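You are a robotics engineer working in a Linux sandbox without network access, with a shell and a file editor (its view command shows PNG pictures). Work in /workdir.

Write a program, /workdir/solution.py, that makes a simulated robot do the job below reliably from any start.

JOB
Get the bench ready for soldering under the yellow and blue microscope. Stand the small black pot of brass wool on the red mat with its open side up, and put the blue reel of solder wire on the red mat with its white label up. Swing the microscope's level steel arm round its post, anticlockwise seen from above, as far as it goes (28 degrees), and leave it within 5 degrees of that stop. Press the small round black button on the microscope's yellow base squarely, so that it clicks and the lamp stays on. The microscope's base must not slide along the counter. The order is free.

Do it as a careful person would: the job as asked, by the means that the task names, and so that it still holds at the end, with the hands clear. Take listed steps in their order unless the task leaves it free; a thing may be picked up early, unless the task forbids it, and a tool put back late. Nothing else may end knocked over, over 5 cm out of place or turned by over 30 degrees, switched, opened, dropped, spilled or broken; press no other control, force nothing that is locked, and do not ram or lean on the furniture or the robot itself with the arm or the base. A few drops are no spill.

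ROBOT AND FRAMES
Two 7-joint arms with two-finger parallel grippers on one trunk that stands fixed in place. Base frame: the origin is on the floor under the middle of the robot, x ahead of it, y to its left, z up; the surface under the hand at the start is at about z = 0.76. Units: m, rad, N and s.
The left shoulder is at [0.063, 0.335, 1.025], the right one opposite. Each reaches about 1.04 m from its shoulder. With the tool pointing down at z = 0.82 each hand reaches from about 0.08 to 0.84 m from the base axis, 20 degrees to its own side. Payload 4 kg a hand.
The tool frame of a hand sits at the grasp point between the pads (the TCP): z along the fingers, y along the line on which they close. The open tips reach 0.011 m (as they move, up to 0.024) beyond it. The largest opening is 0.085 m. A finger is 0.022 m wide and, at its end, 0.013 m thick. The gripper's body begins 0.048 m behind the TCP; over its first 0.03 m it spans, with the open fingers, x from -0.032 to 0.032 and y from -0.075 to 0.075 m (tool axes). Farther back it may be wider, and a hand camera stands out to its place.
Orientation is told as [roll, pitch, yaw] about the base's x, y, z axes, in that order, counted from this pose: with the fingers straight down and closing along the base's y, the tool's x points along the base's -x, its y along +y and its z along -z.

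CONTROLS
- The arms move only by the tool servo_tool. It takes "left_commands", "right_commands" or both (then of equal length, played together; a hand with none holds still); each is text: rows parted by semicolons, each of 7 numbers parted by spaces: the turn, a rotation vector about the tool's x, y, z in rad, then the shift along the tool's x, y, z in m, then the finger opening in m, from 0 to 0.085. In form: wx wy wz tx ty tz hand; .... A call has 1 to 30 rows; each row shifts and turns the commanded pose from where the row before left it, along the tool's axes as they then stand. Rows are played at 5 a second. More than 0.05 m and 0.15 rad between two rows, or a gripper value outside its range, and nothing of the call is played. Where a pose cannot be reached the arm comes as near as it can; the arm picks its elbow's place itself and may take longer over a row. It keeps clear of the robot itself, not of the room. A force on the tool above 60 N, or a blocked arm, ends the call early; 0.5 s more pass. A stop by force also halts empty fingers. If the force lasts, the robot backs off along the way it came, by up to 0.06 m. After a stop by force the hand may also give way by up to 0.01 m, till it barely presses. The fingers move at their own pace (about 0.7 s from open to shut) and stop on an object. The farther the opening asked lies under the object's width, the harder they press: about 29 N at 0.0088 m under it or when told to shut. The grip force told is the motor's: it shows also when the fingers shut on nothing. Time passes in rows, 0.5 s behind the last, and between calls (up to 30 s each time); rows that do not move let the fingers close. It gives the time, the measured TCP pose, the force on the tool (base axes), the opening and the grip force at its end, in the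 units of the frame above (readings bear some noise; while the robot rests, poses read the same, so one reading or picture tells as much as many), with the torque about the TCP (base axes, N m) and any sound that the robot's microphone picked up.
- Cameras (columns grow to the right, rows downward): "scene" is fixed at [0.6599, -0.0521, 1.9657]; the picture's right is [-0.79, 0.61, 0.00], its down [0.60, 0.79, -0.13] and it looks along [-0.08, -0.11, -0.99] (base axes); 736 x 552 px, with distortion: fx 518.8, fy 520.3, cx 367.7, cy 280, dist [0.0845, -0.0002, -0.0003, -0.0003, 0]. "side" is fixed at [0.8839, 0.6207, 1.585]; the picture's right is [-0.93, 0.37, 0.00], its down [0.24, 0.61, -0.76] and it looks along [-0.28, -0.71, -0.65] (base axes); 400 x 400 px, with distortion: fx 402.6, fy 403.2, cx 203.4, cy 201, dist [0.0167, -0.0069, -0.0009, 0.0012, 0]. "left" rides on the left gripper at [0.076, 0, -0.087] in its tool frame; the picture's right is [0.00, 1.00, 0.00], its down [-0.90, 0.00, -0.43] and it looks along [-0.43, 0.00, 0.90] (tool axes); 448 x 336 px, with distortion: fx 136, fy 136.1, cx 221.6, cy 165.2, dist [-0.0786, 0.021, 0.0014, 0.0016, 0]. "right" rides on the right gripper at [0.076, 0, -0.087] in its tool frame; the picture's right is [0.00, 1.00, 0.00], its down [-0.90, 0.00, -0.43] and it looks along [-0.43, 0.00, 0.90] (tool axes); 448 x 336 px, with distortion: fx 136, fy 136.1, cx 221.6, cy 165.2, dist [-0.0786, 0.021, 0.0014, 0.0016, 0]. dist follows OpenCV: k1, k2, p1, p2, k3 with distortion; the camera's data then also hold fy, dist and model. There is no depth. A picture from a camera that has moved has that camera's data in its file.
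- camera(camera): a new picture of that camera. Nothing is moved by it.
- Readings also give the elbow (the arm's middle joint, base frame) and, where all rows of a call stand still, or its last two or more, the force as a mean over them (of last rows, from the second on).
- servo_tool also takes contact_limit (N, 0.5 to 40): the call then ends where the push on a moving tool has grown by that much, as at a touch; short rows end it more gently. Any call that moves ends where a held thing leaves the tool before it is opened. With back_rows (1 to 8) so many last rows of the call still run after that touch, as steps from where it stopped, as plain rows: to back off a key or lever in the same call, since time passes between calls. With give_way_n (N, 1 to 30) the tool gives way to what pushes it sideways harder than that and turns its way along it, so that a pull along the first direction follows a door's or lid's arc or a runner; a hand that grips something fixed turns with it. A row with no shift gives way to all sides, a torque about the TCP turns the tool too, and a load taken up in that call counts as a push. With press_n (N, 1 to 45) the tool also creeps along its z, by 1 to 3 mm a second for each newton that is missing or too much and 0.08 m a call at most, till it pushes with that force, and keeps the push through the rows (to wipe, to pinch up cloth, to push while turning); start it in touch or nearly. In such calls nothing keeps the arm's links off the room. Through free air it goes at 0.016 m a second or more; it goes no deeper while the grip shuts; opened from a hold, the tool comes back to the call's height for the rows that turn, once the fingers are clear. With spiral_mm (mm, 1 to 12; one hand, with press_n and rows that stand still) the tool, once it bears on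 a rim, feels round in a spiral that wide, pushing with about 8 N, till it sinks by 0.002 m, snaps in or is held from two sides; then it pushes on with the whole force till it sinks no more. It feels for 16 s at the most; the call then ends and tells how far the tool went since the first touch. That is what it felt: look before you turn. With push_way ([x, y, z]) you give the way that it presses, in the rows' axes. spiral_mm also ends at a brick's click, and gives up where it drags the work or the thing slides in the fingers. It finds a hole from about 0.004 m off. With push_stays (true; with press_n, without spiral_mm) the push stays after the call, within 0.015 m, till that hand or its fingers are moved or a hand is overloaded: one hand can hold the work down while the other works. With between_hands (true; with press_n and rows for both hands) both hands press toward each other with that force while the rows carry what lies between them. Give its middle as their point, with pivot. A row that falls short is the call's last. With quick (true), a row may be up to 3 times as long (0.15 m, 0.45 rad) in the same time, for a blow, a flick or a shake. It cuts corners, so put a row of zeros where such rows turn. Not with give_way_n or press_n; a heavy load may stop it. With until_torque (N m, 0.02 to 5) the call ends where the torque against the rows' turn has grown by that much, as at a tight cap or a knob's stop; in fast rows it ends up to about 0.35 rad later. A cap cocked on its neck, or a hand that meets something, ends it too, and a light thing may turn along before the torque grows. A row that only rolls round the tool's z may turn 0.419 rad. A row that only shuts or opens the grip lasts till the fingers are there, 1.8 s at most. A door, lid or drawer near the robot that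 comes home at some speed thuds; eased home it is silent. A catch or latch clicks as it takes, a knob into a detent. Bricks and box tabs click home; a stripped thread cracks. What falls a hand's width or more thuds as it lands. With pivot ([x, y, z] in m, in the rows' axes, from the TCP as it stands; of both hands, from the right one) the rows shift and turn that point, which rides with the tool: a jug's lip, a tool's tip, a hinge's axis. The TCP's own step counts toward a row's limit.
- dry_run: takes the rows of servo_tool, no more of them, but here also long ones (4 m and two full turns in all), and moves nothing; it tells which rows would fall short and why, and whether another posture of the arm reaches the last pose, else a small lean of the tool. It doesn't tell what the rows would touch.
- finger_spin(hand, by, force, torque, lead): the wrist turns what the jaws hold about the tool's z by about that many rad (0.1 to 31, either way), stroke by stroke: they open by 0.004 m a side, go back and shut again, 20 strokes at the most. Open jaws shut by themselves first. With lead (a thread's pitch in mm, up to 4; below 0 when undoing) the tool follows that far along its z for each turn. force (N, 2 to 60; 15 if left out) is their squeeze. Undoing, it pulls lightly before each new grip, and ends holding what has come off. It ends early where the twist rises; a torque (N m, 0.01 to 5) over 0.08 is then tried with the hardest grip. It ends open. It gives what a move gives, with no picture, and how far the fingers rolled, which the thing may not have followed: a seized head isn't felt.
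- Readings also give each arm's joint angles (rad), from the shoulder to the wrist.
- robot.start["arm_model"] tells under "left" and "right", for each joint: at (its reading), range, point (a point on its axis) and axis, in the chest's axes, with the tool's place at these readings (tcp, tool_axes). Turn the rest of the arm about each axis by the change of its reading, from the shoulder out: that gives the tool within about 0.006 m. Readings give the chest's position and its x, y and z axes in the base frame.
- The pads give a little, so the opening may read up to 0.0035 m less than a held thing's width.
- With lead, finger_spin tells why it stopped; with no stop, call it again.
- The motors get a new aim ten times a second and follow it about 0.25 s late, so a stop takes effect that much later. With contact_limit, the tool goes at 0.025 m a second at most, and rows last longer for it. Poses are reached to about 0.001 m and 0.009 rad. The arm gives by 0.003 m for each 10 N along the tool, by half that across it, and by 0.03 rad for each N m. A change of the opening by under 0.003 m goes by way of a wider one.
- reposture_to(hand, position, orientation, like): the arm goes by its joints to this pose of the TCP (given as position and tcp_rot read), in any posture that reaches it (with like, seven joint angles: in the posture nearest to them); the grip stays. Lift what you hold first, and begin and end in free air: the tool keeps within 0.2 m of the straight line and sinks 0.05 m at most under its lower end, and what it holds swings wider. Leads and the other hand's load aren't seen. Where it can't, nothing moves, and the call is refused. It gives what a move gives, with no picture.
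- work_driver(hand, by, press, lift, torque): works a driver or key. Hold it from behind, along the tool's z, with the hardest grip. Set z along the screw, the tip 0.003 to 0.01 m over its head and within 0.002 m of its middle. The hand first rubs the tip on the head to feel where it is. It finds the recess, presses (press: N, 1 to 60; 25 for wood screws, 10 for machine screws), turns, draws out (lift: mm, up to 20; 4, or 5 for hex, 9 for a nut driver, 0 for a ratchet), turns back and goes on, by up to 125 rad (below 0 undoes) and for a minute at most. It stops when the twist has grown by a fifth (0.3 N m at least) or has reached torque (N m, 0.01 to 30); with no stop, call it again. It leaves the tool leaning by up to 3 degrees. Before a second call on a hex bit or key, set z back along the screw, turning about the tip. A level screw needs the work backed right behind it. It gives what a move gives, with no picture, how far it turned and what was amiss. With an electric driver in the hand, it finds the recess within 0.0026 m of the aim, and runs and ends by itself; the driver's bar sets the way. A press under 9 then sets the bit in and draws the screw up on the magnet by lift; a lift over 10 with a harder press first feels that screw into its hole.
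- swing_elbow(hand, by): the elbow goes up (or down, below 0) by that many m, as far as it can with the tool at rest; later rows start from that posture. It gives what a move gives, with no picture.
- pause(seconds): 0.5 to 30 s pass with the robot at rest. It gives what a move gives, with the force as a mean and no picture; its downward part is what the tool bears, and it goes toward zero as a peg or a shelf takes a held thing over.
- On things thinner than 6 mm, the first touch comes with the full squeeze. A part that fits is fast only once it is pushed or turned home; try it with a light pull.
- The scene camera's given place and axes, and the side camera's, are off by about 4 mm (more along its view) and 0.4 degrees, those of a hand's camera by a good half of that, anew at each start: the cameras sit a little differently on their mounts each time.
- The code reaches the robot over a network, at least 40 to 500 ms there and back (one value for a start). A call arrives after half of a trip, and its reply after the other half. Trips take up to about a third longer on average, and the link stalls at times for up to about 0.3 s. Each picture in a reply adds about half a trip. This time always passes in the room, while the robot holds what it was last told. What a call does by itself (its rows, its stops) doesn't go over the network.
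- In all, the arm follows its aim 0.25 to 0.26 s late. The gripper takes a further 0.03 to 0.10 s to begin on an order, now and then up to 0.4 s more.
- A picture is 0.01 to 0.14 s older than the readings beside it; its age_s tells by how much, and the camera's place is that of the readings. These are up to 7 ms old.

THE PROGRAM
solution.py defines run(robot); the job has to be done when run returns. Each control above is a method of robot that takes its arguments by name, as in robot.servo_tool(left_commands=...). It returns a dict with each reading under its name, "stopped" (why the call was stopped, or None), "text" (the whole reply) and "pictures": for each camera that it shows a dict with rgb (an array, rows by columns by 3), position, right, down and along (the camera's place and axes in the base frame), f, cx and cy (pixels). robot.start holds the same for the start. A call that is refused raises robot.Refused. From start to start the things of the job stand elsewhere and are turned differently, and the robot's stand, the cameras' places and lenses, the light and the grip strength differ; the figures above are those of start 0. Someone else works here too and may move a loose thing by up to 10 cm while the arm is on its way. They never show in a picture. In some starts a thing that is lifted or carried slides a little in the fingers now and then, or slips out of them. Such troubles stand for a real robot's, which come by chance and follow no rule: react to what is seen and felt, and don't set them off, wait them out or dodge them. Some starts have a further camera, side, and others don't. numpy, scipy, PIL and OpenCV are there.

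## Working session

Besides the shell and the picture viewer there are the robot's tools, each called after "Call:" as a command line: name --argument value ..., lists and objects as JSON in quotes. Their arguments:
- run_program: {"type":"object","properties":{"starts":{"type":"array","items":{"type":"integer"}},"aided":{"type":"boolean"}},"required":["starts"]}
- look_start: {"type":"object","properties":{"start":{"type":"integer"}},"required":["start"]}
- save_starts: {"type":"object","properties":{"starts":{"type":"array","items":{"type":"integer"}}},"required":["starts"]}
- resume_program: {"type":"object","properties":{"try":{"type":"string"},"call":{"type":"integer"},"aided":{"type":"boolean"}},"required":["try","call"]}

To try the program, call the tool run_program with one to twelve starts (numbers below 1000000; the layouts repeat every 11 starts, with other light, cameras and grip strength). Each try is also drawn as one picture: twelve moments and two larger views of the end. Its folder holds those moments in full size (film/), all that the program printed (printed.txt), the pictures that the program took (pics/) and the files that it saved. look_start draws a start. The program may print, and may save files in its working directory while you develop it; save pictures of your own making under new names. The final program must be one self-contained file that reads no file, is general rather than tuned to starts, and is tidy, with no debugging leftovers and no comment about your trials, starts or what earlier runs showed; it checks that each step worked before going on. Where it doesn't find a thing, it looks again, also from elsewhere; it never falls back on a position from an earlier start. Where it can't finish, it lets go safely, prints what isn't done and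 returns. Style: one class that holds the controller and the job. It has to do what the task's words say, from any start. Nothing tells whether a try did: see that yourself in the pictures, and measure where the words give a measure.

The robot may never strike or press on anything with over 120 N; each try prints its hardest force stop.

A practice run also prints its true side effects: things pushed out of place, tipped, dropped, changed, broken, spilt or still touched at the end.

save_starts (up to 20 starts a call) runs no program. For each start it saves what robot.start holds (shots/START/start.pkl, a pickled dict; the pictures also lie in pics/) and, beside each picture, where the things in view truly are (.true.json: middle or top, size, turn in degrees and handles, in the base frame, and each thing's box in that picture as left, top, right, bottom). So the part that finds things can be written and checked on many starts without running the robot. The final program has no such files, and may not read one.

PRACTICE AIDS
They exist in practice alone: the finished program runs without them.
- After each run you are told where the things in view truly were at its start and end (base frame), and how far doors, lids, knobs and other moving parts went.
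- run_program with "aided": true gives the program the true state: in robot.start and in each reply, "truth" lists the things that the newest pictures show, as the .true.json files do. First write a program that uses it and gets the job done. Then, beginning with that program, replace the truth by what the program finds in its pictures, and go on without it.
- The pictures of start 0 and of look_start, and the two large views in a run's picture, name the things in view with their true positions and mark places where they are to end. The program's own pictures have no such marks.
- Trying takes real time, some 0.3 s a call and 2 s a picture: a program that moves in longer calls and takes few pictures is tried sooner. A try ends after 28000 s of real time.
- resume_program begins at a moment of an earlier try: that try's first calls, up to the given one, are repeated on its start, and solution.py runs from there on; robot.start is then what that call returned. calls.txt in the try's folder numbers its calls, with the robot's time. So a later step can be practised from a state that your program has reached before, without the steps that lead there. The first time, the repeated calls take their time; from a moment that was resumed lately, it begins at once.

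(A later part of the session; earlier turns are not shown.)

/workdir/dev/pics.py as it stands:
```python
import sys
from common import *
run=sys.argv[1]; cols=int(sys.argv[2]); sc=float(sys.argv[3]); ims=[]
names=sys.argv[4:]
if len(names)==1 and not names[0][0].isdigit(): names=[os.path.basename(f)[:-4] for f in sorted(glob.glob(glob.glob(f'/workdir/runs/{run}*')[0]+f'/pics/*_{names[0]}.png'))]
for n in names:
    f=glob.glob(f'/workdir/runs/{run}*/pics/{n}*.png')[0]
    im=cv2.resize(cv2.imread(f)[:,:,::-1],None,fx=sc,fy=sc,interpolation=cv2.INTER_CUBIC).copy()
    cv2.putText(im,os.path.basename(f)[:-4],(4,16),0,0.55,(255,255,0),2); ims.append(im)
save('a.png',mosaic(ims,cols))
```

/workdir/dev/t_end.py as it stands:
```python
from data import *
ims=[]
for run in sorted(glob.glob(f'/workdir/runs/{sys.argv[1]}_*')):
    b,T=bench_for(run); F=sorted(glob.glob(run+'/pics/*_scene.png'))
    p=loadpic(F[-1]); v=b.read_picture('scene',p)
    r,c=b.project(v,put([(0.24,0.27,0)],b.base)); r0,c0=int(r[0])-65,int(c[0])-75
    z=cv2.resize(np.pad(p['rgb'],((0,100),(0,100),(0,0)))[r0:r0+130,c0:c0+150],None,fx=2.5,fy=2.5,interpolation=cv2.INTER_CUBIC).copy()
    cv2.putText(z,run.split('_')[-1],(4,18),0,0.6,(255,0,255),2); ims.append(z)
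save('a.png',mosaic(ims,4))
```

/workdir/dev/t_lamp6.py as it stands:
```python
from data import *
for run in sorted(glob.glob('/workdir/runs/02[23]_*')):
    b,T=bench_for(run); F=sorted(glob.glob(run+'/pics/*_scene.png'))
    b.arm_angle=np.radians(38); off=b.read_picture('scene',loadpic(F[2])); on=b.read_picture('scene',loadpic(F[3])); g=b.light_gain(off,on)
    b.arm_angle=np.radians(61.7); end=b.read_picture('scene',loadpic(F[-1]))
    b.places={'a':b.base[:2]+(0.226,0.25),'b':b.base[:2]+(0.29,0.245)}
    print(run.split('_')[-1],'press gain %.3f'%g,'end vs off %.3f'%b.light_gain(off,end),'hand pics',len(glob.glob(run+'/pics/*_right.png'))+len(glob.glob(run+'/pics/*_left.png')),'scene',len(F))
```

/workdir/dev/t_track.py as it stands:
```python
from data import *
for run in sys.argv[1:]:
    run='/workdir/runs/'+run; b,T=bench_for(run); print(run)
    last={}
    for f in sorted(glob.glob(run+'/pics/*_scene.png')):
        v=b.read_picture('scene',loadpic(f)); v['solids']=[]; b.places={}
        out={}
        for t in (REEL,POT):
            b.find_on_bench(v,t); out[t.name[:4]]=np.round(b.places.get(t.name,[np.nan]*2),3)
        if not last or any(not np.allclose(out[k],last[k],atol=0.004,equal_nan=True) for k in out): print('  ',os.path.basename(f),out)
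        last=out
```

Call:
run_program --starts '[73,74,75,76,77,78,79,80,81,82,83,84]'

```text
start 73: the program ran to its end; ended at 770 s after 368 calls; force stops 0; side effects: none; picture: runs/025_start73/film.png
truly, at the start (base frame, m): brass wool pot middle [0.258, -0.169, 0.774], turned 109.0 degrees; red silicone mat middle [0.887, 0.164, 0.764], turned 90.0 degrees; solder reel middle [0.365, -0.144, 0.771], turned -60.0 degrees; microscope arm middle [0.723, -0.073, 1.021], turned to 0.0 degrees (shut 0.0, open 28.0); microscope lamp key middle [0.59, -0.075, 0.783], slid to -0.0 (shut 0.0, open 0.002); microscope stand middle [0.65, -0.135, 0.93], turned 90.0 degrees; stock bottle cap middle [0.52, -0.385, 0.894], turned 90.0 degrees
truly, at the end (base frame, m): brass wool pot middle [0.822, 0.077, 0.779], turned 127.0 degrees; red silicone mat middle [0.887, 0.164, 0.764], turned 90.0 degrees; solder reel middle [0.895, 0.075, 0.776], turned -167.0 degrees; microscope arm middle [0.674, -0.032, 1.021], turned to 23.7 degrees (shut 0.0, open 28.0); microscope lamp key middle [0.59, -0.075, 0.783], slid to -0.0 (shut 0.0, open 0.002); microscope stand middle [0.65, -0.135, 0.93], turned 90.0 degrees; stock bottle cap middle [0.52, -0.385, 0.894], turned 90.0 degrees
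truly, parts that move: microscope arm turns from 0 (shut) to 28 (open) degrees: 0 at the start, 0 to 28 on the way, 23.7 at the end; microscope lamp key slides from 0 (shut) to 2 (open) mm: -0 at the start, -0 to 1.2 on the way, -0 at the end; meter dial turns from 0 (shut) to 90 (open) degrees: 0 at the start, 0 to 0 on the way, 0 at the end; brass wool slides from 0 (shut) to 11 (open) mm: -0 at the start, -0 to -0 on the way, -0 at the end; focus knob turns from 0 (shut) to 300 (open) degrees: -0 at the start, -0 to -0 on the way, -0 at the end; microscope head slides from 0 (shut) to 40 (open) mm: -0 at the start, -0 to -0 on the way, -0 at the end; holder's sprung jaw slides from 0 (shut) to 36 (open) mm: 2.7 at the start, 2.7 to 2.7 on the way, 2.7 at the end; steel tweezers arm turns from 0 (shut) to 6 (open) degrees: 0 at the start, 0 to 0 on the way, 0 at the end
Done: switching the lamp on.
Done: swinging the microscope's arm.
Done: putting the reel of solder on the mat.
Done: putting the pot of brass wool on the mat.
Done: taking the hands clear.

start 74: the program ran to its end; ended at 785 s after 300 calls; force stops 0; side effects: none; picture: runs/025_start74/film.png
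truly, at the start (base frame, m): brass wool pot middle [0.378, -0.281, 0.774], turned -48.0 degrees; red silicone mat middle [0.887, 0.264, 0.764], turned 90.0 degrees; solder reel middle [0.323, 0.04, 0.771], turned -158.0 degrees; microscope arm middle [0.723, 0.027, 1.021], turned to 0.0 degrees (shut 0.0, open 28.0); microscope lamp key middle [0.59, 0.025, 0.783], slid to -0.0 (shut 0.0, open 0.002); microscope stand middle [0.65, -0.035, 0.93], turned 90.0 degrees; stock bottle cap middle [0.52, -0.285, 0.894], turned 90.0 degrees; alcohol stock bottle middle [0.52, -0.285, 0.829], turned 90.0 degrees; brass wool middle [0.378, -0.281, 0.779], slid to -0.0 (shut 0.0, open 0.011)
truly, at the end (base frame, m): brass wool pot middle [0.826, 0.173, 0.779], turned 37.0 degrees; red silicone mat middle [0.887, 0.264, 0.764], turned 90.0 degrees; solder reel middle [0.898, 0.163, 0.776], turned 158.0 degrees; microscope arm middle [0.674, 0.068, 1.021], turned to 23.7 degrees (shut 0.0, open 28.0); microscope lamp key middle [0.59, 0.025, 0.783], slid to -0.0 (shut 0.0, open 0.002); microscope stand middle [0.65, -0.035, 0.93], turned 90.0 degrees
truly, parts that move: microscope arm turns from 0 (shut) to 28 (open) degrees: 0 at the start, 0 to 28 on the way, 23.7 at the end; microscope lamp key slides from 0 (shut) to 2 (open) mm: -0 at the start, -0 to 1.2 on the way, -0 at the end; brass wool slides from 0 (shut) to 11 (open) mm: -0 at the start, -0 to -0 on the way, -0 at the end; meter dial turns from 0 (shut) to 90 (open) degrees: 0 at the start, 0 to 0 on the way, 0 at the end; focus knob turns from 0 (shut) to 300 (open) degrees: -0 at the start, -0 to -0 on the way, -0 at the end; microscope head slides from 0 (shut) to 40 (open) mm: -0 at the start,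 -0 to -0 on the way, -0 at the end; holder's sprung jaw slides from 0 (shut) to 36 (open) mm: 2.7 at the start, 2.7 to 2.7 on the way, 2.7 at the end; steel tweezers arm turns from 0 (shut) to 6 (open) degrees: 0 at the start, 0 to 0 on the way, 0 at the end
Done: switching the lamp on.
Done: swinging the microscope's arm.
Done: putting the reel of solder on the mat.
Done: putting the pot of brass wool on the mat.
Done: taking the hands clear.

start 75: the program ran to its end; ended at 591 s after 263 calls; force stops 0; side effects: none; picture: runs/025_start75/film.png
truly, at the start (base frame, m): brass wool pot middle [0.413, -0.3, 0.774], turned -43.0 degrees; red silicone mat middle [0.887, 0.164, 0.764], turned 90.0 degrees; solder reel middle [0.363, 0.076, 0.771], turned 75.0 degrees; microscope arm middle [0.723, -0.073, 1.021], turned to 0.0 degrees (shut 0.0, open 28.0); microscope lamp key middle [0.59, -0.075, 0.783], slid to -0.0 (shut 0.0, open 0.002); microscope stand middle [0.65, -0.135, 0.93], turned 90.0 degrees; stock bottle cap middle [0.52, -0.385, 0.894], turned 90.0 degrees
truly, at the end (base frame, m): brass wool pot middle [0.826, 0.083, 0.779], turned 22.0 degrees; red silicone mat middle [0.887, 0.164, 0.764], turned 90.0 degrees; solder reel middle [0.893, 0.064, 0.776], turned 138.0 degrees; microscope arm middle [0.674, -0.032, 1.021], turned to 23.7 degrees (shut 0.0, open 28.0); microscope lamp key middle [0.59, -0.075, 0.783], slid to -0.0 (shut 0.0, open 0.002); microscope stand middle [0.65, -0.135, 0.93], turned 90.0 degrees; stock bottle cap middle [0.52, -0.385, 0.894], turned 90.0 degrees
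truly, parts that move: microscope arm turns from 0 (shut) to 28 (open) degrees: 0 at the start, 0 to 28 on the way, 23.7 at the end; microscope lamp key slides from 0 (shut) to 2 (open) mm: -0 at the start, -0 to 1.2 on the way, -0 at the end; brass wool slides from 0 (shut) to 11 (open) mm: -0 at the start, -0 to -0 on the way, -0 at the end; meter dial turns from 0 (shut) to 90 (open) degrees: 0 at the start, 0 to 0 on the way, 0 at the end; focus knob turns from 0 (shut) to 300 (open) degrees: -0 at the start, -0 to -0 on the way, -0 at the end; microscope head slides from 0 (shut) to 40 (open) mm: -0 at the start, -0 to -0 on the way, -0 at the end; holder's sprung jaw slides from 0 (shut) to 36 (open) mm: 2.7 at the start, 2.7 to 2.7 on the way, 2.7 at the end; steel tweezers arm turns from 0 (shut) to 6 (open) degrees: 0 at the start, 0 to 0 on the way, 0 at the end
Done: switching the lamp on.
Done: swinging the microscope's arm.
Done: putting the reel of solder on the mat.
Done: putting the pot of brass wool on the mat.
Done: taking the hands clear.

start 76: the program ran to its end; ended at 456 s after 184 calls; force stops 0; side effects: none; picture: runs/025_start76/film.png
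truly, at the start (base frame, m): brass wool pot middle [0.385, -0.386, 0.774], turned 35.0 degrees; red silicone mat middle [0.937, 0.064, 0.764], turned 90.0 degrees; solder reel middle [0.294, 0.061, 0.771], turned -102.0 degrees; microscope arm middle [0.774, -0.173, 1.021], turned to 0.0 degrees (shut 0.0, open 28.0); microscope lamp key middle [0.64, -0.175, 0.783], slid to -0.0 (shut 0.0, open 0.002); microscope stand middle [0.7, -0.235, 0.93], turned 90.0 degrees; stock bottle cap middle [0.57, -0.485, 0.894], turned 90.0 degrees; brass wool middle [0.385, -0.386, 0.779], slid to -0.0 (shut 0.0, open 0.011)
truly, at the end (base frame, m): brass wool pot middle [0.876, -0.022, 0.779], turned 131.0 degrees; red silicone mat middle [0.937, 0.064, 0.764], turned 90.0 degrees; solder reel middle [0.95, -0.029, 0.776], turned 169.0 degrees; microscope arm middle [0.724, -0.132, 1.021], turned to 23.7 degrees (shut 0.0, open 28.0); microscope lamp key middle [0.64, -0.175, 0.783], slid to -0.0 (shut 0.0, open 0.002); microscope stand middle [0.7, -0.235, 0.93], turned 90.0 degrees; stock bottle cap middle [0.57, -0.485, 0.894], turned 90.0 degrees
truly, parts that move: microscope arm turns from 0 (shut) to 28 (open) degrees: 0 at the start, 0 to 28 on the way, 23.7 at the end; microscope lamp key slides from 0 (shut) to 2 (open) mm: -0 at the start, -0 to 1.1 on the way, -0 at the end; brass wool slides from 0 (shut) to 11 (open) mm: -0 at the start, -0 to -0 on the way, -0 at the end; focus knob turns from 0 (shut) to 300 (open) degrees: -0 at the start, -0 to -0 on the way, -0 at the end; meter dial turns from 0 (shut) to 90 (open) degrees: 0 at the start, 0 to 0 on the way, 0 at the end; holder's sprung jaw slides from 0 (shut) to 36 (open) mm: 2.7 at the start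, 2.7 to 2.7 on the way, 2.7 at the end; microscope head slides from 0 (shut) to 40 (open) mm: -0 at the start, -0 to -0 on the way, -0 at the end; steel tweezers arm turns from 0 (shut) to 6 (open) degrees: 0 at the start, 0 to 0 on the way, 0 at the end
Done: switching the lamp on.
Done: swinging the microscope's arm.
Done: putting the reel of solder on the mat.
Done: putting the pot of brass wool on the mat.
Done: taking the hands clear.

start 77: the program ran to its end; ended at 511 s after 216 calls; force stops 0; side effects: none; picture: runs/025_start77/film.png
truly, at the start (base frame, m): brass wool pot middle [0.432, -0.174, 0.774], turned 128.0 degrees; red silicone mat middle [0.887, 0.064, 0.764], turned 90.0 degrees; solder reel middle [0.261, -0.11, 0.771], turned 28.0 degrees; microscope arm middle [0.723, -0.173, 1.021], turned to 0.0 degrees (shut 0.0, open 28.0); microscope lamp key middle [0.59, -0.175, 0.783], slid to -0.0 (shut 0.0, open 0.002); microscope stand middle [0.65, -0.235, 0.93], turned 90.0 degrees; stock bottle cap middle [0.52, -0.485, 0.894], turned 90.0 degrees; brass wool middle [0.432, -0.174, 0.779], slid to -0.0 (shut 0.0, open 0.011); white parts tray middle [0.535, 0.09, 0.766], turned 90.0 degrees; glass wash dish middle [0.519, -0.39, 0.775], turned 90.0 degrees
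truly, at the end (base frame, m): brass wool pot middle [0.838, -0.027, 0.779], turned 180.0 degrees; red silicone mat middle [0.887, 0.064, 0.764], turned 90.0 degrees; solder reel middle [0.903, -0.029, 0.776], turned 164.0 degrees; microscope arm middle [0.674, -0.132, 1.021], turned to 23.7 degrees (shut 0.0, open 28.0); microscope lamp key middle [0.59, -0.175, 0.783], slid to -0.0 (shut 0.0, open 0.002); microscope stand middle [0.65, -0.235, 0.93], turned 90.0 degrees; stock bottle cap middle [0.52, -0.485, 0.894], turned 90.0 degrees
truly, parts that move: microscope arm turns from 0 (shut) to 28 (open) degrees: 0 at the start, 0 to 28 on the way, 23.7 at the end; microscope lamp key slides from 0 (shut) to 2 (open) mm: -0 at the start, -0 to 1.2 on the way, -0 at the end; brass wool slides from 0 (shut) to 11 (open) mm: -0 at the start, -0 to -0 on the way, -0 at the end; meter dial turns from 0 (shut) to 90 (open) degrees: 0 at the start, 0 to 0 on the way, 0 at the end; focus knob turns from 0 (shut) to 300 (open) degrees: -0 at the start, -0 to -0 on the way, -0 at the end; holder's sprung jaw slides from 0 (shut) to 36 (open) mm: 2.7 at the start, 2.7 to 2.7 on the way, 2.7 at the end; microscope head slides from 0 (shut) to 40 (open) mm: -0 at the start, -0 to -0 on the way, -0 at the end; steel tweezers arm turns from 0 (shut) to 6 (open) degrees: 0 at the start, 0 to 0 on the way, 0 at the end
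Done: switching the lamp on.
Done: swinging the microscope's arm.
Done: putting the reel of solder on the mat.
Done: putting the pot of brass wool on the mat.
Done: taking the hands clear.

start 78: the program ran to its end; ended at 447 s after 217 calls; force stops 0; side effects: none; picture: runs/025_start78/film.png
truly, at the start (base frame, m): brass wool pot middle [0.473, -0.351, 0.774], turned -78.0 degrees; red silicone mat middle [0.887, 0.014, 0.764], turned 90.0 degrees; solder reel middle [0.319, -0.378, 0.771], turned -39.0 degrees; microscope arm middle [0.724, -0.223, 1.021], turned to 0.0 degrees (shut 0.0, open 28.0); microscope lamp key middle [0.59, -0.225, 0.783], slid to -0.0 (shut 0.0, open 0.002); microscope stand middle [0.65, -0.285, 0.93], turned 90.0 degrees; stock bottle cap middle [0.52, -0.535, 0.894], turned 90.0 degrees; brass wool middle [0.473, -0.351, 0.779], slid to -0.0 (shut 0.0, open 0.011); white parts tray middle [0.535, 0.04, 0.766], turned 90.0 degrees; holder's sprung jaw middle [0.635, 0.039, 0.776], slid to 0.0027 (shut 0.0, open 0.036); blue precision screwdriver middle [0.565, -0.075, 0.763], turned 178.0 degrees; navy donor board middle [0.635, 0.011, 0.769], turned 90.0 degrees; green scrap tray middle [0.535, 0.15, 0.766], turned 90.0 degrees; gold precision screwdriver middle [0.565, -0.097, 0.763], turned -180.0 degrees; board holder middle [0.635, 0.03, 0.769], turned 90.0 degrees; green precision screwdriver middle [0.565, -0.119, 0.763], turned -178.0 degrees
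truly, at the end (base frame, m): brass wool pot middle [0.827, -0.073, 0.779], turned 6.0 degrees; red silicone mat middle [0.887, 0.014, 0.764], turned 90.0 degrees; solder reel middle [0.899, -0.082, 0.776], turned 166.0 degrees; microscope arm middle [0.674, -0.182, 1.021], turned to 23.7 degrees (shut 0.0, open 28.0); microscope lamp key middle [0.59, -0.225, 0.783], slid to -0.0 (shut 0.0, open 0.002); microscope stand middle [0.65, -0.285, 0.93], turned 90.0 degrees; stock bottle cap middle [0.52, -0.535, 0.894], turned 90.0 degrees; alcohol stock bottle middle [0.52, -0.535, 0.829], turned 90.0 degrees; screen warmer plug middle [0.53, 0.595, 0.801], turned 90.0 degrees
truly, parts that move: microscope arm turns from 0 (shut) to 28 (open) degrees: 0 at the start, 0 to 28 on the way, 23.7 at the end; microscope lamp key slides from 0 (shut) to 2 (open) mm: -0 at the start, -0 to 1.1 on the way, -0 at the end; brass wool slides from 0 (shut) to 11 (open) mm: -0 at the start, -0 to -0 on the way, -0 at the end; holder's sprung jaw slides from 0 (shut) to 36 (open) mm: 2.7 at the start, 2.7 to 2.7 on the way, 2.7 at the end; meter dial turns from 0 (shut) to 90 (open) degrees: 0 at the start, 0 to 0 on the way, 0 at the end; focus knob turns from 0 (shut) to 300 (open) degrees: -0 at the start, -0 to -0 on the way, -0 at the end; microscope head slides from 0 (shut) to 40 (open) mm: -0 at the start, -0 to -0 on the way, -0 at the end; steel tweezers arm turns from 0 (shut) to 6 (open) degrees: 0 at the start, 0 to 0 on the way, 0 at the end
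Done: switching the lamp on.
Done: swinging the microscope's arm.
Done: putting the reel of solder on the mat.
Done: putting the pot of brass wool on the mat.
Done: taking the hands clear.

start 79: the program ran to its end; ended at 498 s after 229 calls; force stops 0; side effects: none; picture: runs/025_start79/film.png
truly, at the start (base frame, m): brass wool pot middle [0.408, -0.343, 0.774], turned -179.0 degrees; red silicone mat middle [0.887, 0.064, 0.764], turned 90.0 degrees; solder reel middle [0.383, 0.091, 0.771], turned -172.0 degrees; microscope arm middle [0.723, -0.173, 1.021], turned to 0.0 degrees (shut 0.0, open 28.0); microscope lamp key middle [0.59, -0.175, 0.783], slid to -0.0 (shut 0.0, open 0.002); microscope stand middle [0.65, -0.235, 0.93], turned 90.0 degrees; stock bottle cap middle [0.52, -0.485, 0.894], turned 90.0 degrees; brass wool middle [0.408, -0.343, 0.779], slid to -0.0 (shut 0.0, open 0.011); white parts tray middle [0.535, 0.09, 0.766], turned 90.0 degrees; glass wash dish middle [0.519, -0.39, 0.775], turned 90.0 degrees
truly, at the end (base frame, m): brass wool pot middle [0.825, -0.021, 0.779], turned -93.0 degrees; red silicone mat middle [0.887, 0.064, 0.764], turned 90.0 degrees; solder reel middle [0.903, -0.027, 0.776], turned 168.0 degrees; microscope arm middle [0.674, -0.132, 1.021], turned to 23.7 degrees (shut 0.0, open 28.0); microscope lamp key middle [0.59, -0.175, 0.783], slid to -0.0 (shut 0.0, open 0.002); microscope stand middle [0.65, -0.235, 0.93], turned 90.0 degrees; stock bottle cap middle [0.52, -0.485, 0.894], turned 90.0 degrees
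truly, parts that move: microscope arm turns from 0 (shut) to 28 (open) degrees: 0 at the start, 0 to 28 on the way, 23.7 at the end; microscope lamp key slides from 0 (shut) to 2 (open) mm: -0 at the start, -0 to 1.2 on the way, -0 at the end; brass wool slides from 0 (shut) to 11 (open) mm: -0 at the start, -0 to -0 on the way, -0 at the end; meter dial turns from 0 (shut) to 90 (open) degrees: 0 at the start, 0 to 0 on the way, 0 at the end; focus knob turns from 0 (shut) to 300 (open) degrees: -0 at the start, -0 to -0 on the way, -0 at the end; holder's sprung jaw slides from 0 (shut) to 36 (open) mm: 2.7 at the start, 2.7 to 2.7 on the way, 2.7 at the end; microscope head slides from 0 (shut) to 40 (open) mm: -0 at the start, -0 to -0 on the way, -0 at the end; steel tweezers arm turns from 0 (shut) to 6 (open) degrees: 0 at the start, 0 to 0 on the way, 0 at the end
Done: switching the lamp on.
Done: swinging the microscope's arm.
Done: putting the reel of solder on the mat.
Done: putting the pot of brass wool on the mat.
Done: taking the hands clear.

start 80: the program ran to its end; ended at 451 s after 215 calls; force stops 0; side effects: none; picture: runs/025_start80/film.png
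truly, at the start (base frame, m): brass wool pot middle [0.351, -0.118, 0.774], turned -11.0 degrees; red silicone mat middle [0.937, 0.114, 0.764], turned 90.0 degrees; solder reel middle [0.468, -0.192, 0.771], turned 98.0 degrees; microscope arm middle [0.773, -0.123, 1.021], turned to 0.0 degrees (shut 0.0, open 28.0); microscope lamp key middle [0.64, -0.125, 0.783], slid to -0.0 (shut 0.0, open 0.002); microscope stand middle [0.7, -0.185, 0.93], turned 90.0 degrees; brass wool middle [0.351, -0.118, 0.779], slid to -0.0 (shut 0.0, open 0.011)
truly, at the end (base frame, m): brass wool pot middle [0.874, 0.026, 0.779], turned -100.0 degrees; red silicone mat middle [0.937, 0.114, 0.764], turned 90.0 degrees; solder reel middle [0.954, 0.026, 0.776], turned 168.0 degrees; microscope arm middle [0.724, -0.082, 1.021], turned to 23.7 degrees (shut 0.0, open 28.0); microscope lamp key middle [0.64, -0.125, 0.783], slid to -0.0 (shut 0.0, open 0.002); microscope stand middle [0.7, -0.185, 0.93], turned 90.0 degrees; stock bottle cap middle [0.57, -0.435, 0.894], turned 90.0 degrees
truly, parts that move: microscope arm turns from 0 (shut) to 28 (open) degrees: 0 at the start, 0 to 28 on the way, 23.7 at the end; microscope lamp key slides from 0 (shut) to 2 (open) mm: -0 at the start, -0 to 1.2 on the way, -0 at the end; brass wool slides from 0 (shut) to 11 (open) mm: -0 at the start, -0 to -0 on the way, -0 at the end; meter dial turns from 0 (shut) to 90 (open) degrees: 0 at the start, 0 to 0 on the way, 0 at the end; focus knob turns from 0 (shut) to 300 (open) degrees: -0 at the start, -0 to -0 on the way, -0 at the end; holder's sprung jaw slides from 0 (shut) to 36 (open) mm: 2.7 at the start, 2.7 to 2.7 on the way, 2.7 at the end; microscope head slides from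 0 (shut) to 40 (open) mm: -0 at the start, -0 to -0 on the way, -0 at the end; steel tweezers arm turns from 0 (shut) to 6 (open) degrees: 0 at the start, 0 to 0 on the way, 0 at the end
Done: switching the lamp on.
Done: swinging the microscope's arm.
Done: putting the reel of solder on the mat.
Done: putting the pot of brass wool on the mat.
Done: taking the hands clear.

start 81: the program ran to its end; ended at 501 s after 224 calls; force stops 0; side effects: none; picture: runs/025_start81/film.png
truly, at the start (base frame, m): brass wool pot middle [0.419, -0.213, 0.774], turned 132.0 degrees; red silicone mat middle [0.887, 0.164, 0.764], turned 90.0 degrees; solder reel middle [0.425, 0.029, 0.771], turned 30.0 degrees; microscope arm middle [0.723, -0.073, 1.021], turned to 0.0 degrees (shut 0.0, open 28.0); microscope lamp key middle [0.59, -0.075, 0.783], slid to -0.0 (shut 0.0, open 0.002); microscope stand middle [0.65, -0.135, 0.93], turned 90.0 degrees; stock bottle cap middle [0.52, -0.385, 0.894], turned 90.0 degrees
truly, at the end (base frame, m): brass wool pot middle [0.824, 0.078, 0.779], turned -168.0 degrees; red silicone mat middle [0.887, 0.164, 0.764], turned 90.0 degrees; solder reel middle [0.9, 0.071, 0.776], turned 167.0 degrees; microscope arm middle [0.674, -0.032, 1.021], turned to 23.7 degrees (shut 0.0, open 28.0); microscope lamp key middle [0.59, -0.075, 0.783], slid to -0.0 (shut 0.0, open 0.002); microscope stand middle [0.65, -0.135, 0.93], turned 90.0 degrees; stock bottle cap middle [0.52, -0.385, 0.894], turned 90.0 degrees
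truly, parts that move: microscope arm turns from 0 (shut) to 28 (open) degrees: 0 at the start, 0 to 28 on the way, 23.7 at the end; microscope lamp key slides from 0 (shut) to 2 (open) mm: -0 at the start, -0 to 1.2 on the way, -0 at the end; meter dial turns from 0 (shut) to 90 (open) degrees: 0 at the start, 0 to 0 on the way, 0 at the end; brass wool slides from 0 (shut) to 11 (open) mm: -0 at the start, -0 to -0 on the way, -0 at the end; focus knob turns from 0 (shut) to 300 (open) degrees: -0 at the start, -0 to -0 on the way, -0 at the end; microscope head slides from 0 (shut) to 40 (open) mm: -0 at the start, -0 to -0 on the way, -0 at the end; holder's sprung jaw slides from 0 (shut) to 36 (open) mm: 2.7 at the start, 2.7 to 2.7 on the way, 2.7 at the end; steel tweezers arm turns from 0 (shut) to 6 (open) degrees: 0 at the start, 0 to 0 on the way, 0 at the end
Done: switching the lamp on.
Done: swinging the microscope's arm.
Done: putting the reel of solder on the mat.
Done: putting the pot of brass wool on the mat.
Done: taking the hands clear.

start 82: the program ran to its end; ended at 466 s after 213 calls; force stops 0; side effects: none; picture: runs/025_start82/film.png
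truly, at the start (base frame, m): brass wool pot middle [0.323, -0.471, 0.774], turned -2.0 degrees; red silicone mat middle [0.887, 0.014, 0.764], turned 90.0 degrees; solder reel middle [0.405, -0.145, 0.771], turned -167.0 degrees; microscope arm middle [0.724, -0.223, 1.021], turned to 0.0 degrees (shut 0.0, open 28.0); microscope lamp key middle [0.59, -0.225, 0.783], slid to -0.0 (shut 0.0, open 0.002); microscope stand middle [0.65, -0.285, 0.93], turned 90.0 degrees; white parts tray middle [0.535, 0.04, 0.766], turned 90.0 degrees; stock bottle cap middle [0.52, -0.535, 0.894], turned 90.0 degrees; green scrap tray middle [0.535, 0.15, 0.766], turned 90.0 degrees; holder's sprung jaw middle [0.635, 0.039, 0.776], slid to 0.0027 (shut 0.0, open 0.036); navy donor board middle [0.635, 0.011, 0.769], turned 90.0 degrees; blue precision screwdriver middle [0.565, -0.075, 0.763], turned 178.0 degrees; board holder middle [0.635, 0.03, 0.769], turned 90.0 degrees; gold precision screwdriver middle [0.565, -0.097, 0.763], turned -180.0 degrees
truly, at the end (base frame, m): brass wool pot middle [0.827, -0.071, 0.779], turned 123.0 degrees; red silicone mat middle [0.887, 0.014, 0.764], turned 90.0 degrees; solder reel middle [0.903, -0.078, 0.776], turned 157.0 degrees; microscope arm middle [0.674, -0.182, 1.021], turned to 23.7 degrees (shut 0.0, open 28.0); microscope lamp key middle [0.59, -0.225, 0.783], slid to -0.0 (shut 0.0, open 0.002); microscope stand middle [0.65, -0.285, 0.93], turned 90.0 degrees; stock bottle cap middle [0.52, -0.535, 0.894], turned 90.0 degrees; alcohol stock bottle middle [0.52, -0.535, 0.829], turned 90.0 degrees; screen warmer plug middle [0.53, 0.595, 0.801], turned 90.0 degrees
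truly, parts that move: microscope arm turns from 0 (shut) to 28 (open) degrees: 0 at the start, 0 to 28 on the way, 23.7 at the end; microscope lamp key slides from 0 (shut) to 2 (open) mm: -0 at the start, -0 to 1.2 on the way, -0 at the end; holder's sprung jaw slides from 0 (shut) to 36 (open) mm: 2.7 at the start, 2.7 to 2.7 on the way, 2.7 at the end; brass wool slides from 0 (shut) to 11 (open) mm: -0 at the start, -0 to -0 on the way, -0 at the end; meter dial turns from 0 (shut) to 90 (open) degrees: 0 at the start, 0 to 0 on the way, 0 at the end; focus knob turns from 0 (shut) to 300 (open) degrees: -0 at the start, -0 to -0 on the way, -0 at the end; microscope head slides from 0 (shut) to 40 (open) mm: -0 at the start, -0 to -0 on the way, -0 at the end; steel tweezers arm turns from 0 (shut) to 6 (open) degrees: 0 at the start, 0 to 0 on the way, 0 at the end
Done: switching the lamp on.
Done: swinging the microscope's arm.
Done: putting the reel of solder on the mat.
Done: putting the pot of brass wool on the mat.
Done: taking the hands clear.

start 83: the program ran to its end; ended at 490 s after 239 calls; force stops 0; side effects: none; picture: runs/025_start83/film.png
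truly, at the start (base frame, m): brass wool pot middle [0.278, -0.168, 0.774], turned 124.0 degrees; red silicone mat middle [0.887, 0.014, 0.764], turned 90.0 degrees; solder reel middle [0.337, -0.33, 0.771], turned -49.0 degrees; microscope arm middle [0.724, -0.223, 1.021], turned to 0.0 degrees (shut 0.0, open 28.0); microscope lamp key middle [0.59, -0.225, 0.783], slid to -0.0 (shut 0.0, open 0.002); microscope stand middle [0.65, -0.285, 0.93], turned 90.0 degrees; white parts tray middle [0.535, 0.04, 0.766], turned 90.0 degrees
truly, at the end (base frame, m): brass wool pot middle [0.826, -0.069, 0.779], turned 39.0 degrees; red silicone mat middle [0.887, 0.014, 0.764], turned 90.0 degrees; solder reel middle [0.895, -0.082, 0.776], turned 167.0 degrees; microscope arm middle [0.674, -0.182, 1.021], turned to 23.7 degrees (shut 0.0, open 28.0); microscope lamp key middle [0.59, -0.225, 0.783], slid to -0.0 (shut 0.0, open 0.002); microscope stand middle [0.65, -0.285, 0.93], turned 90.0 degrees; stock bottle cap middle [0.52, -0.535, 0.894], turned 90.0 degrees; alcohol stock bottle middle [0.52, -0.535, 0.829], turned 90.0 degrees; screen warmer plug middle [0.53, 0.595, 0.801], turned 90.0 degrees
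truly, parts that move: microscope arm turns from 0 (shut) to 28 (open) degrees: 0 at the start, 0 to 28 on the way, 23.7 at the end; microscope lamp key slides from 0 (shut) to 2 (open) mm: -0 at the start, -0 to 1.2 on the way, -0 at the end; meter dial turns from 0 (shut) to 90 (open) degrees: 0 at the start, 0 to 0 on the way, 0 at the end; brass wool slides from 0 (shut) to 11 (open) mm: -0 at the start, -0 to -0 on the way, -0 at the end; focus knob turns from 0 (shut) to 300 (open) degrees: -0 at the start, -0 to -0 on the way, -0 at the end; microscope head slides from 0 (shut) to 40 (open) mm: -0 at the start, -0 to -0 on the way, -0 at the end; holder's sprung jaw slides from 0 (shut) to 36 (open) mm: 2.7 at the start, 2.7 to 2.7 on the way, 2.7 at the end; steel tweezers arm turns from 0 (shut) to 6 (open) degrees: 0 at the start, 0 to 0 on the way, 0 at the end
Done: switching the lamp on.
Done: swinging the microscope's arm.
Done: putting the reel of solder on the mat.
Done: putting the pot of brass wool on the mat.
Done: taking the hands clear.

start 84: the program ran to its end; ended at 507 s after 219 calls; force stops 0; side effects: none; picture: runs/025_start84/film.png
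truly, at the start (base frame, m): brass wool pot middle [0.258, -0.169, 0.774], turned 109.0 degrees; red silicone mat middle [0.887, 0.164, 0.764], turned 90.0 degrees; solder reel middle [0.365, -0.144, 0.771], turned -60.0 degrees; microscope arm middle [0.723, -0.073, 1.021], turned to 0.0 degrees (shut 0.0, open 28.0); microscope lamp key middle [0.59, -0.075, 0.783], slid to -0.0 (shut 0.0, open 0.002); microscope stand middle [0.65, -0.135, 0.93], turned 90.0 degrees; stock bottle cap middle [0.52, -0.385, 0.894], turned 90.0 degrees; brass wool middle [0.258, -0.169, 0.779], slid to -0.0 (shut 0.0, open 0.011)
truly, at the end (base frame, m): brass wool pot middle [0.828, 0.072, 0.779], turned 15.0 degrees; red silicone mat middle [0.887, 0.164, 0.764], turned 90.0 degrees; solder reel middle [0.898, 0.069, 0.776], turned 158.0 degrees; microscope arm middle [0.674, -0.032, 1.021], turned to 23.7 degrees (shut 0.0, open 28.0); microscope lamp key middle [0.59, -0.075, 0.783], slid to -0.0 (shut 0.0, open 0.002); microscope stand middle [0.65, -0.135, 0.93], turned 90.0 degrees; stock bottle cap middle [0.52, -0.385, 0.894], turned 90.0 degrees
truly, parts that move: microscope arm turns from 0 (shut) to 28 (open) degrees: 0 at the start, 0 to 28 on the way, 23.7 at the end; microscope lamp key slides from 0 (shut) to 2 (open) mm: -0 at the start, -0 to 1.2 on the way, -0 at the end; brass wool slides from 0 (shut) to 11 (open) mm: -0 at the start, -0 to -0 on the way, -0 at the end; meter dial turns from 0 (shut) to 90 (open) degrees: 0 at the start, 0 to 0 on the way, 0 at the end; focus knob turns from 0 (shut) to 300 (open) degrees: -0 at the start, -0 to -0 on the way, -0 at the end; microscope head slides from 0 (shut) to 40 (open) mm: -0 at the start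, -0 to -0 on the way, -0 at the end; holder's sprung jaw slides from 0 (shut) to 36 (open) mm: 2.7 at the start, 2.7 to 2.7 on the way, 2.7 at the end; steel tweezers arm turns from 0 (shut) to 6 (open) degrees: 0 at the start, 0 to 0 on the way, 0 at the end
Done: switching the lamp on.
Done: swinging the microscope's arm.
Done: putting the reel of solder on the mat.
Done: putting the pot of brass wool on the mat.
Done: taking the hands clear.
```

```bash
cd /workdir/dev; sed -i "s/02\[23\]_/025_/" t_lamp6.py; python t_lamp6.py; python t_end.py 025; cp ../view/a.png ../view/c.png; python t_track.py 025_start73 025_start74 025_start75 025_start76 025_start77 025_start83; python pics.py 025_start73 6 0.56 right; cp ../view/a.png ../view/b.png; python pics.py 025_start74 5 0.66 right
```

```text
start73 press gain 1.248 end vs off 1.106 hand pics 26 scene 28
start74 press gain 1.256 end vs off 1.065 hand pics 20 scene 25
start75 press gain 1.230 end vs off 1.096 hand pics 18 scene 25
start76 press gain 1.253 end vs off 1.103 hand pics 11 scene 22
start77 press gain 1.220 end vs off 1.064 hand pics 13 scene 23
start78 press gain 1.230 end vs off 1.076 hand pics 13 scene 23
start79 press gain 1.228 end vs off 1.110 hand pics 13 scene 23
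start80 press gain 1.191 end vs off 1.063 hand pics 13 scene 23
start81 press gain 1.154 end vs off 1.109 hand pics 13 scene 23
start82 press gain 1.217 end vs off 1.118 hand pics 13 scene 23
start83 press gain 1.277 end vs off 1.128 hand pics 15 scene 24
start84 press gain 1.225 end vs off 1.133 hand pics 13 scene 23
/workdir/runs/025_start73
   000_scene.png {'reel': array([ 0.371, -0.157]), 'pot ': array([ 0.259, -0.17 ])}
   187_scene.png {'reel': array([ 0.324, -0.129]), 'pot ': array([ 0.259, -0.17 ])}
   218_scene.png {'reel': array([ 0.421, -0.18 ]), 'pot ': array([ 0.259, -0.17 ])}
   256_scene.png {'reel': array([nan, nan]), 'pot ': array([ 0.259, -0.17 ])}
   294_scene.png {'reel': array([0.882, 0.07 ]), 'pot ': array([ 0.259, -0.17 ])}
   331_scene.png {'reel': array([0.882, 0.07 ]), 'pot ': array([ 0.394, -0.069])}
   366_scene.png {'reel': array([0.882, 0.07 ]), 'pot ': array([ 0.46 , -0.011])}
   407_scene.png {'reel': array([0.882, 0.07 ]), 'pot ': array([nan, nan])}
/workdir/runs/025_start74
   000_scene.png {'reel': array([0.316, 0.04 ]), 'pot ': array([ 0.386, -0.274])}
   102_scene.png {'reel': array([0.316, 0.04 ]), 'pot ': array([nan, nan])}
   110_scene.png {'reel': array([0.316, 0.04 ]), 'pot ': array([ 0.386, -0.274])}
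   163_scene.png {'reel': array([0.319, 0.033]), 'pot ': array([ 0.386, -0.274])}
   189_scene.png {'reel': array([ 0.275, -0.054]), 'pot ': array([ 0.386, -0.274])}
   221_scene.png {'reel': array([ 0.33 , -0.162]), 'pot ': array([ 0.386, -0.274])}
   256_scene.png {'reel': array([ 0.383, -0.113]), 'pot ': array([ 0.386, -0.274])}
   297_scene.png {'reel': array([0.891, 0.174]), 'pot ': array([ 0.386, -0.274])}
   341_scene.png {'reel': array([0.89 , 0.174]), 'pot ': array([0.833, 0.178])}
/workdir/runs/025_start75
   000_scene.png {'reel': array([0.364, 0.096]), 'pot ': array([ 0.412, -0.294])}
   156_scene.png {'reel': array([0.427, 0.043]), 'pot ': array([ 0.412, -0.294])}
   180_scene.png {'reel': array([ 0.421, -0.018]), 'pot ': array([ 0.412, -0.294])}
   215_scene.png {'reel': array([ 0.491, -0.011]), 'pot ': array([ 0.412, -0.294])}
   256_scene.png {'reel': array([0.883, 0.08 ]), 'pot ': array([ 0.412, -0.294])}
   300_scene.png {'reel': array([0.883, 0.08 ]), 'pot ': array([nan, nan])}
/workdir/runs/025_start76
   000_scene.png {'reel': array([0.303, 0.036]), 'pot ': array([ 0.397, -0.396])}
   172_scene.png {'reel': array([ 0.945, -0.038]), 'pot ': array([ 0.397, -0.395])}
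   217_scene.png {'reel': array([ 0.945, -0.038]), 'pot ': array([ 0.884, -0.035])}
/workdir/runs/025_start77
   000_scene.png {'reel': array([ 0.267, -0.104]), 'pot ': array([ 0.429, -0.173])}
   157_scene.png {'reel': array([ 0.352, -0.283]), 'pot ': array([ 0.429, -0.173])}
   205_scene.png {'reel': array([ 0.885, -0.022]), 'pot ': array([ 0.429, -0.173])}
   251_scene.png {'reel': array([ 0.885, -0.022]), 'pot ': array([ 0.834, -0.025])}
/workdir/runs/025_start83
   000_scene.png {'reel': array([ 0.348, -0.341]), 'pot ': array([ 0.28 , -0.169])}
   179_scene.png {'reel': array([ 0.409, -0.276]), 'pot ': array([ 0.28 , -0.169])}
   225_scene.png {'reel': array([nan, nan]), 'pot ': array([ 0.28 , -0.169])}
   272_scene.png {'reel': array([nan, nan]), 'pot ': array([nan, nan])}
```

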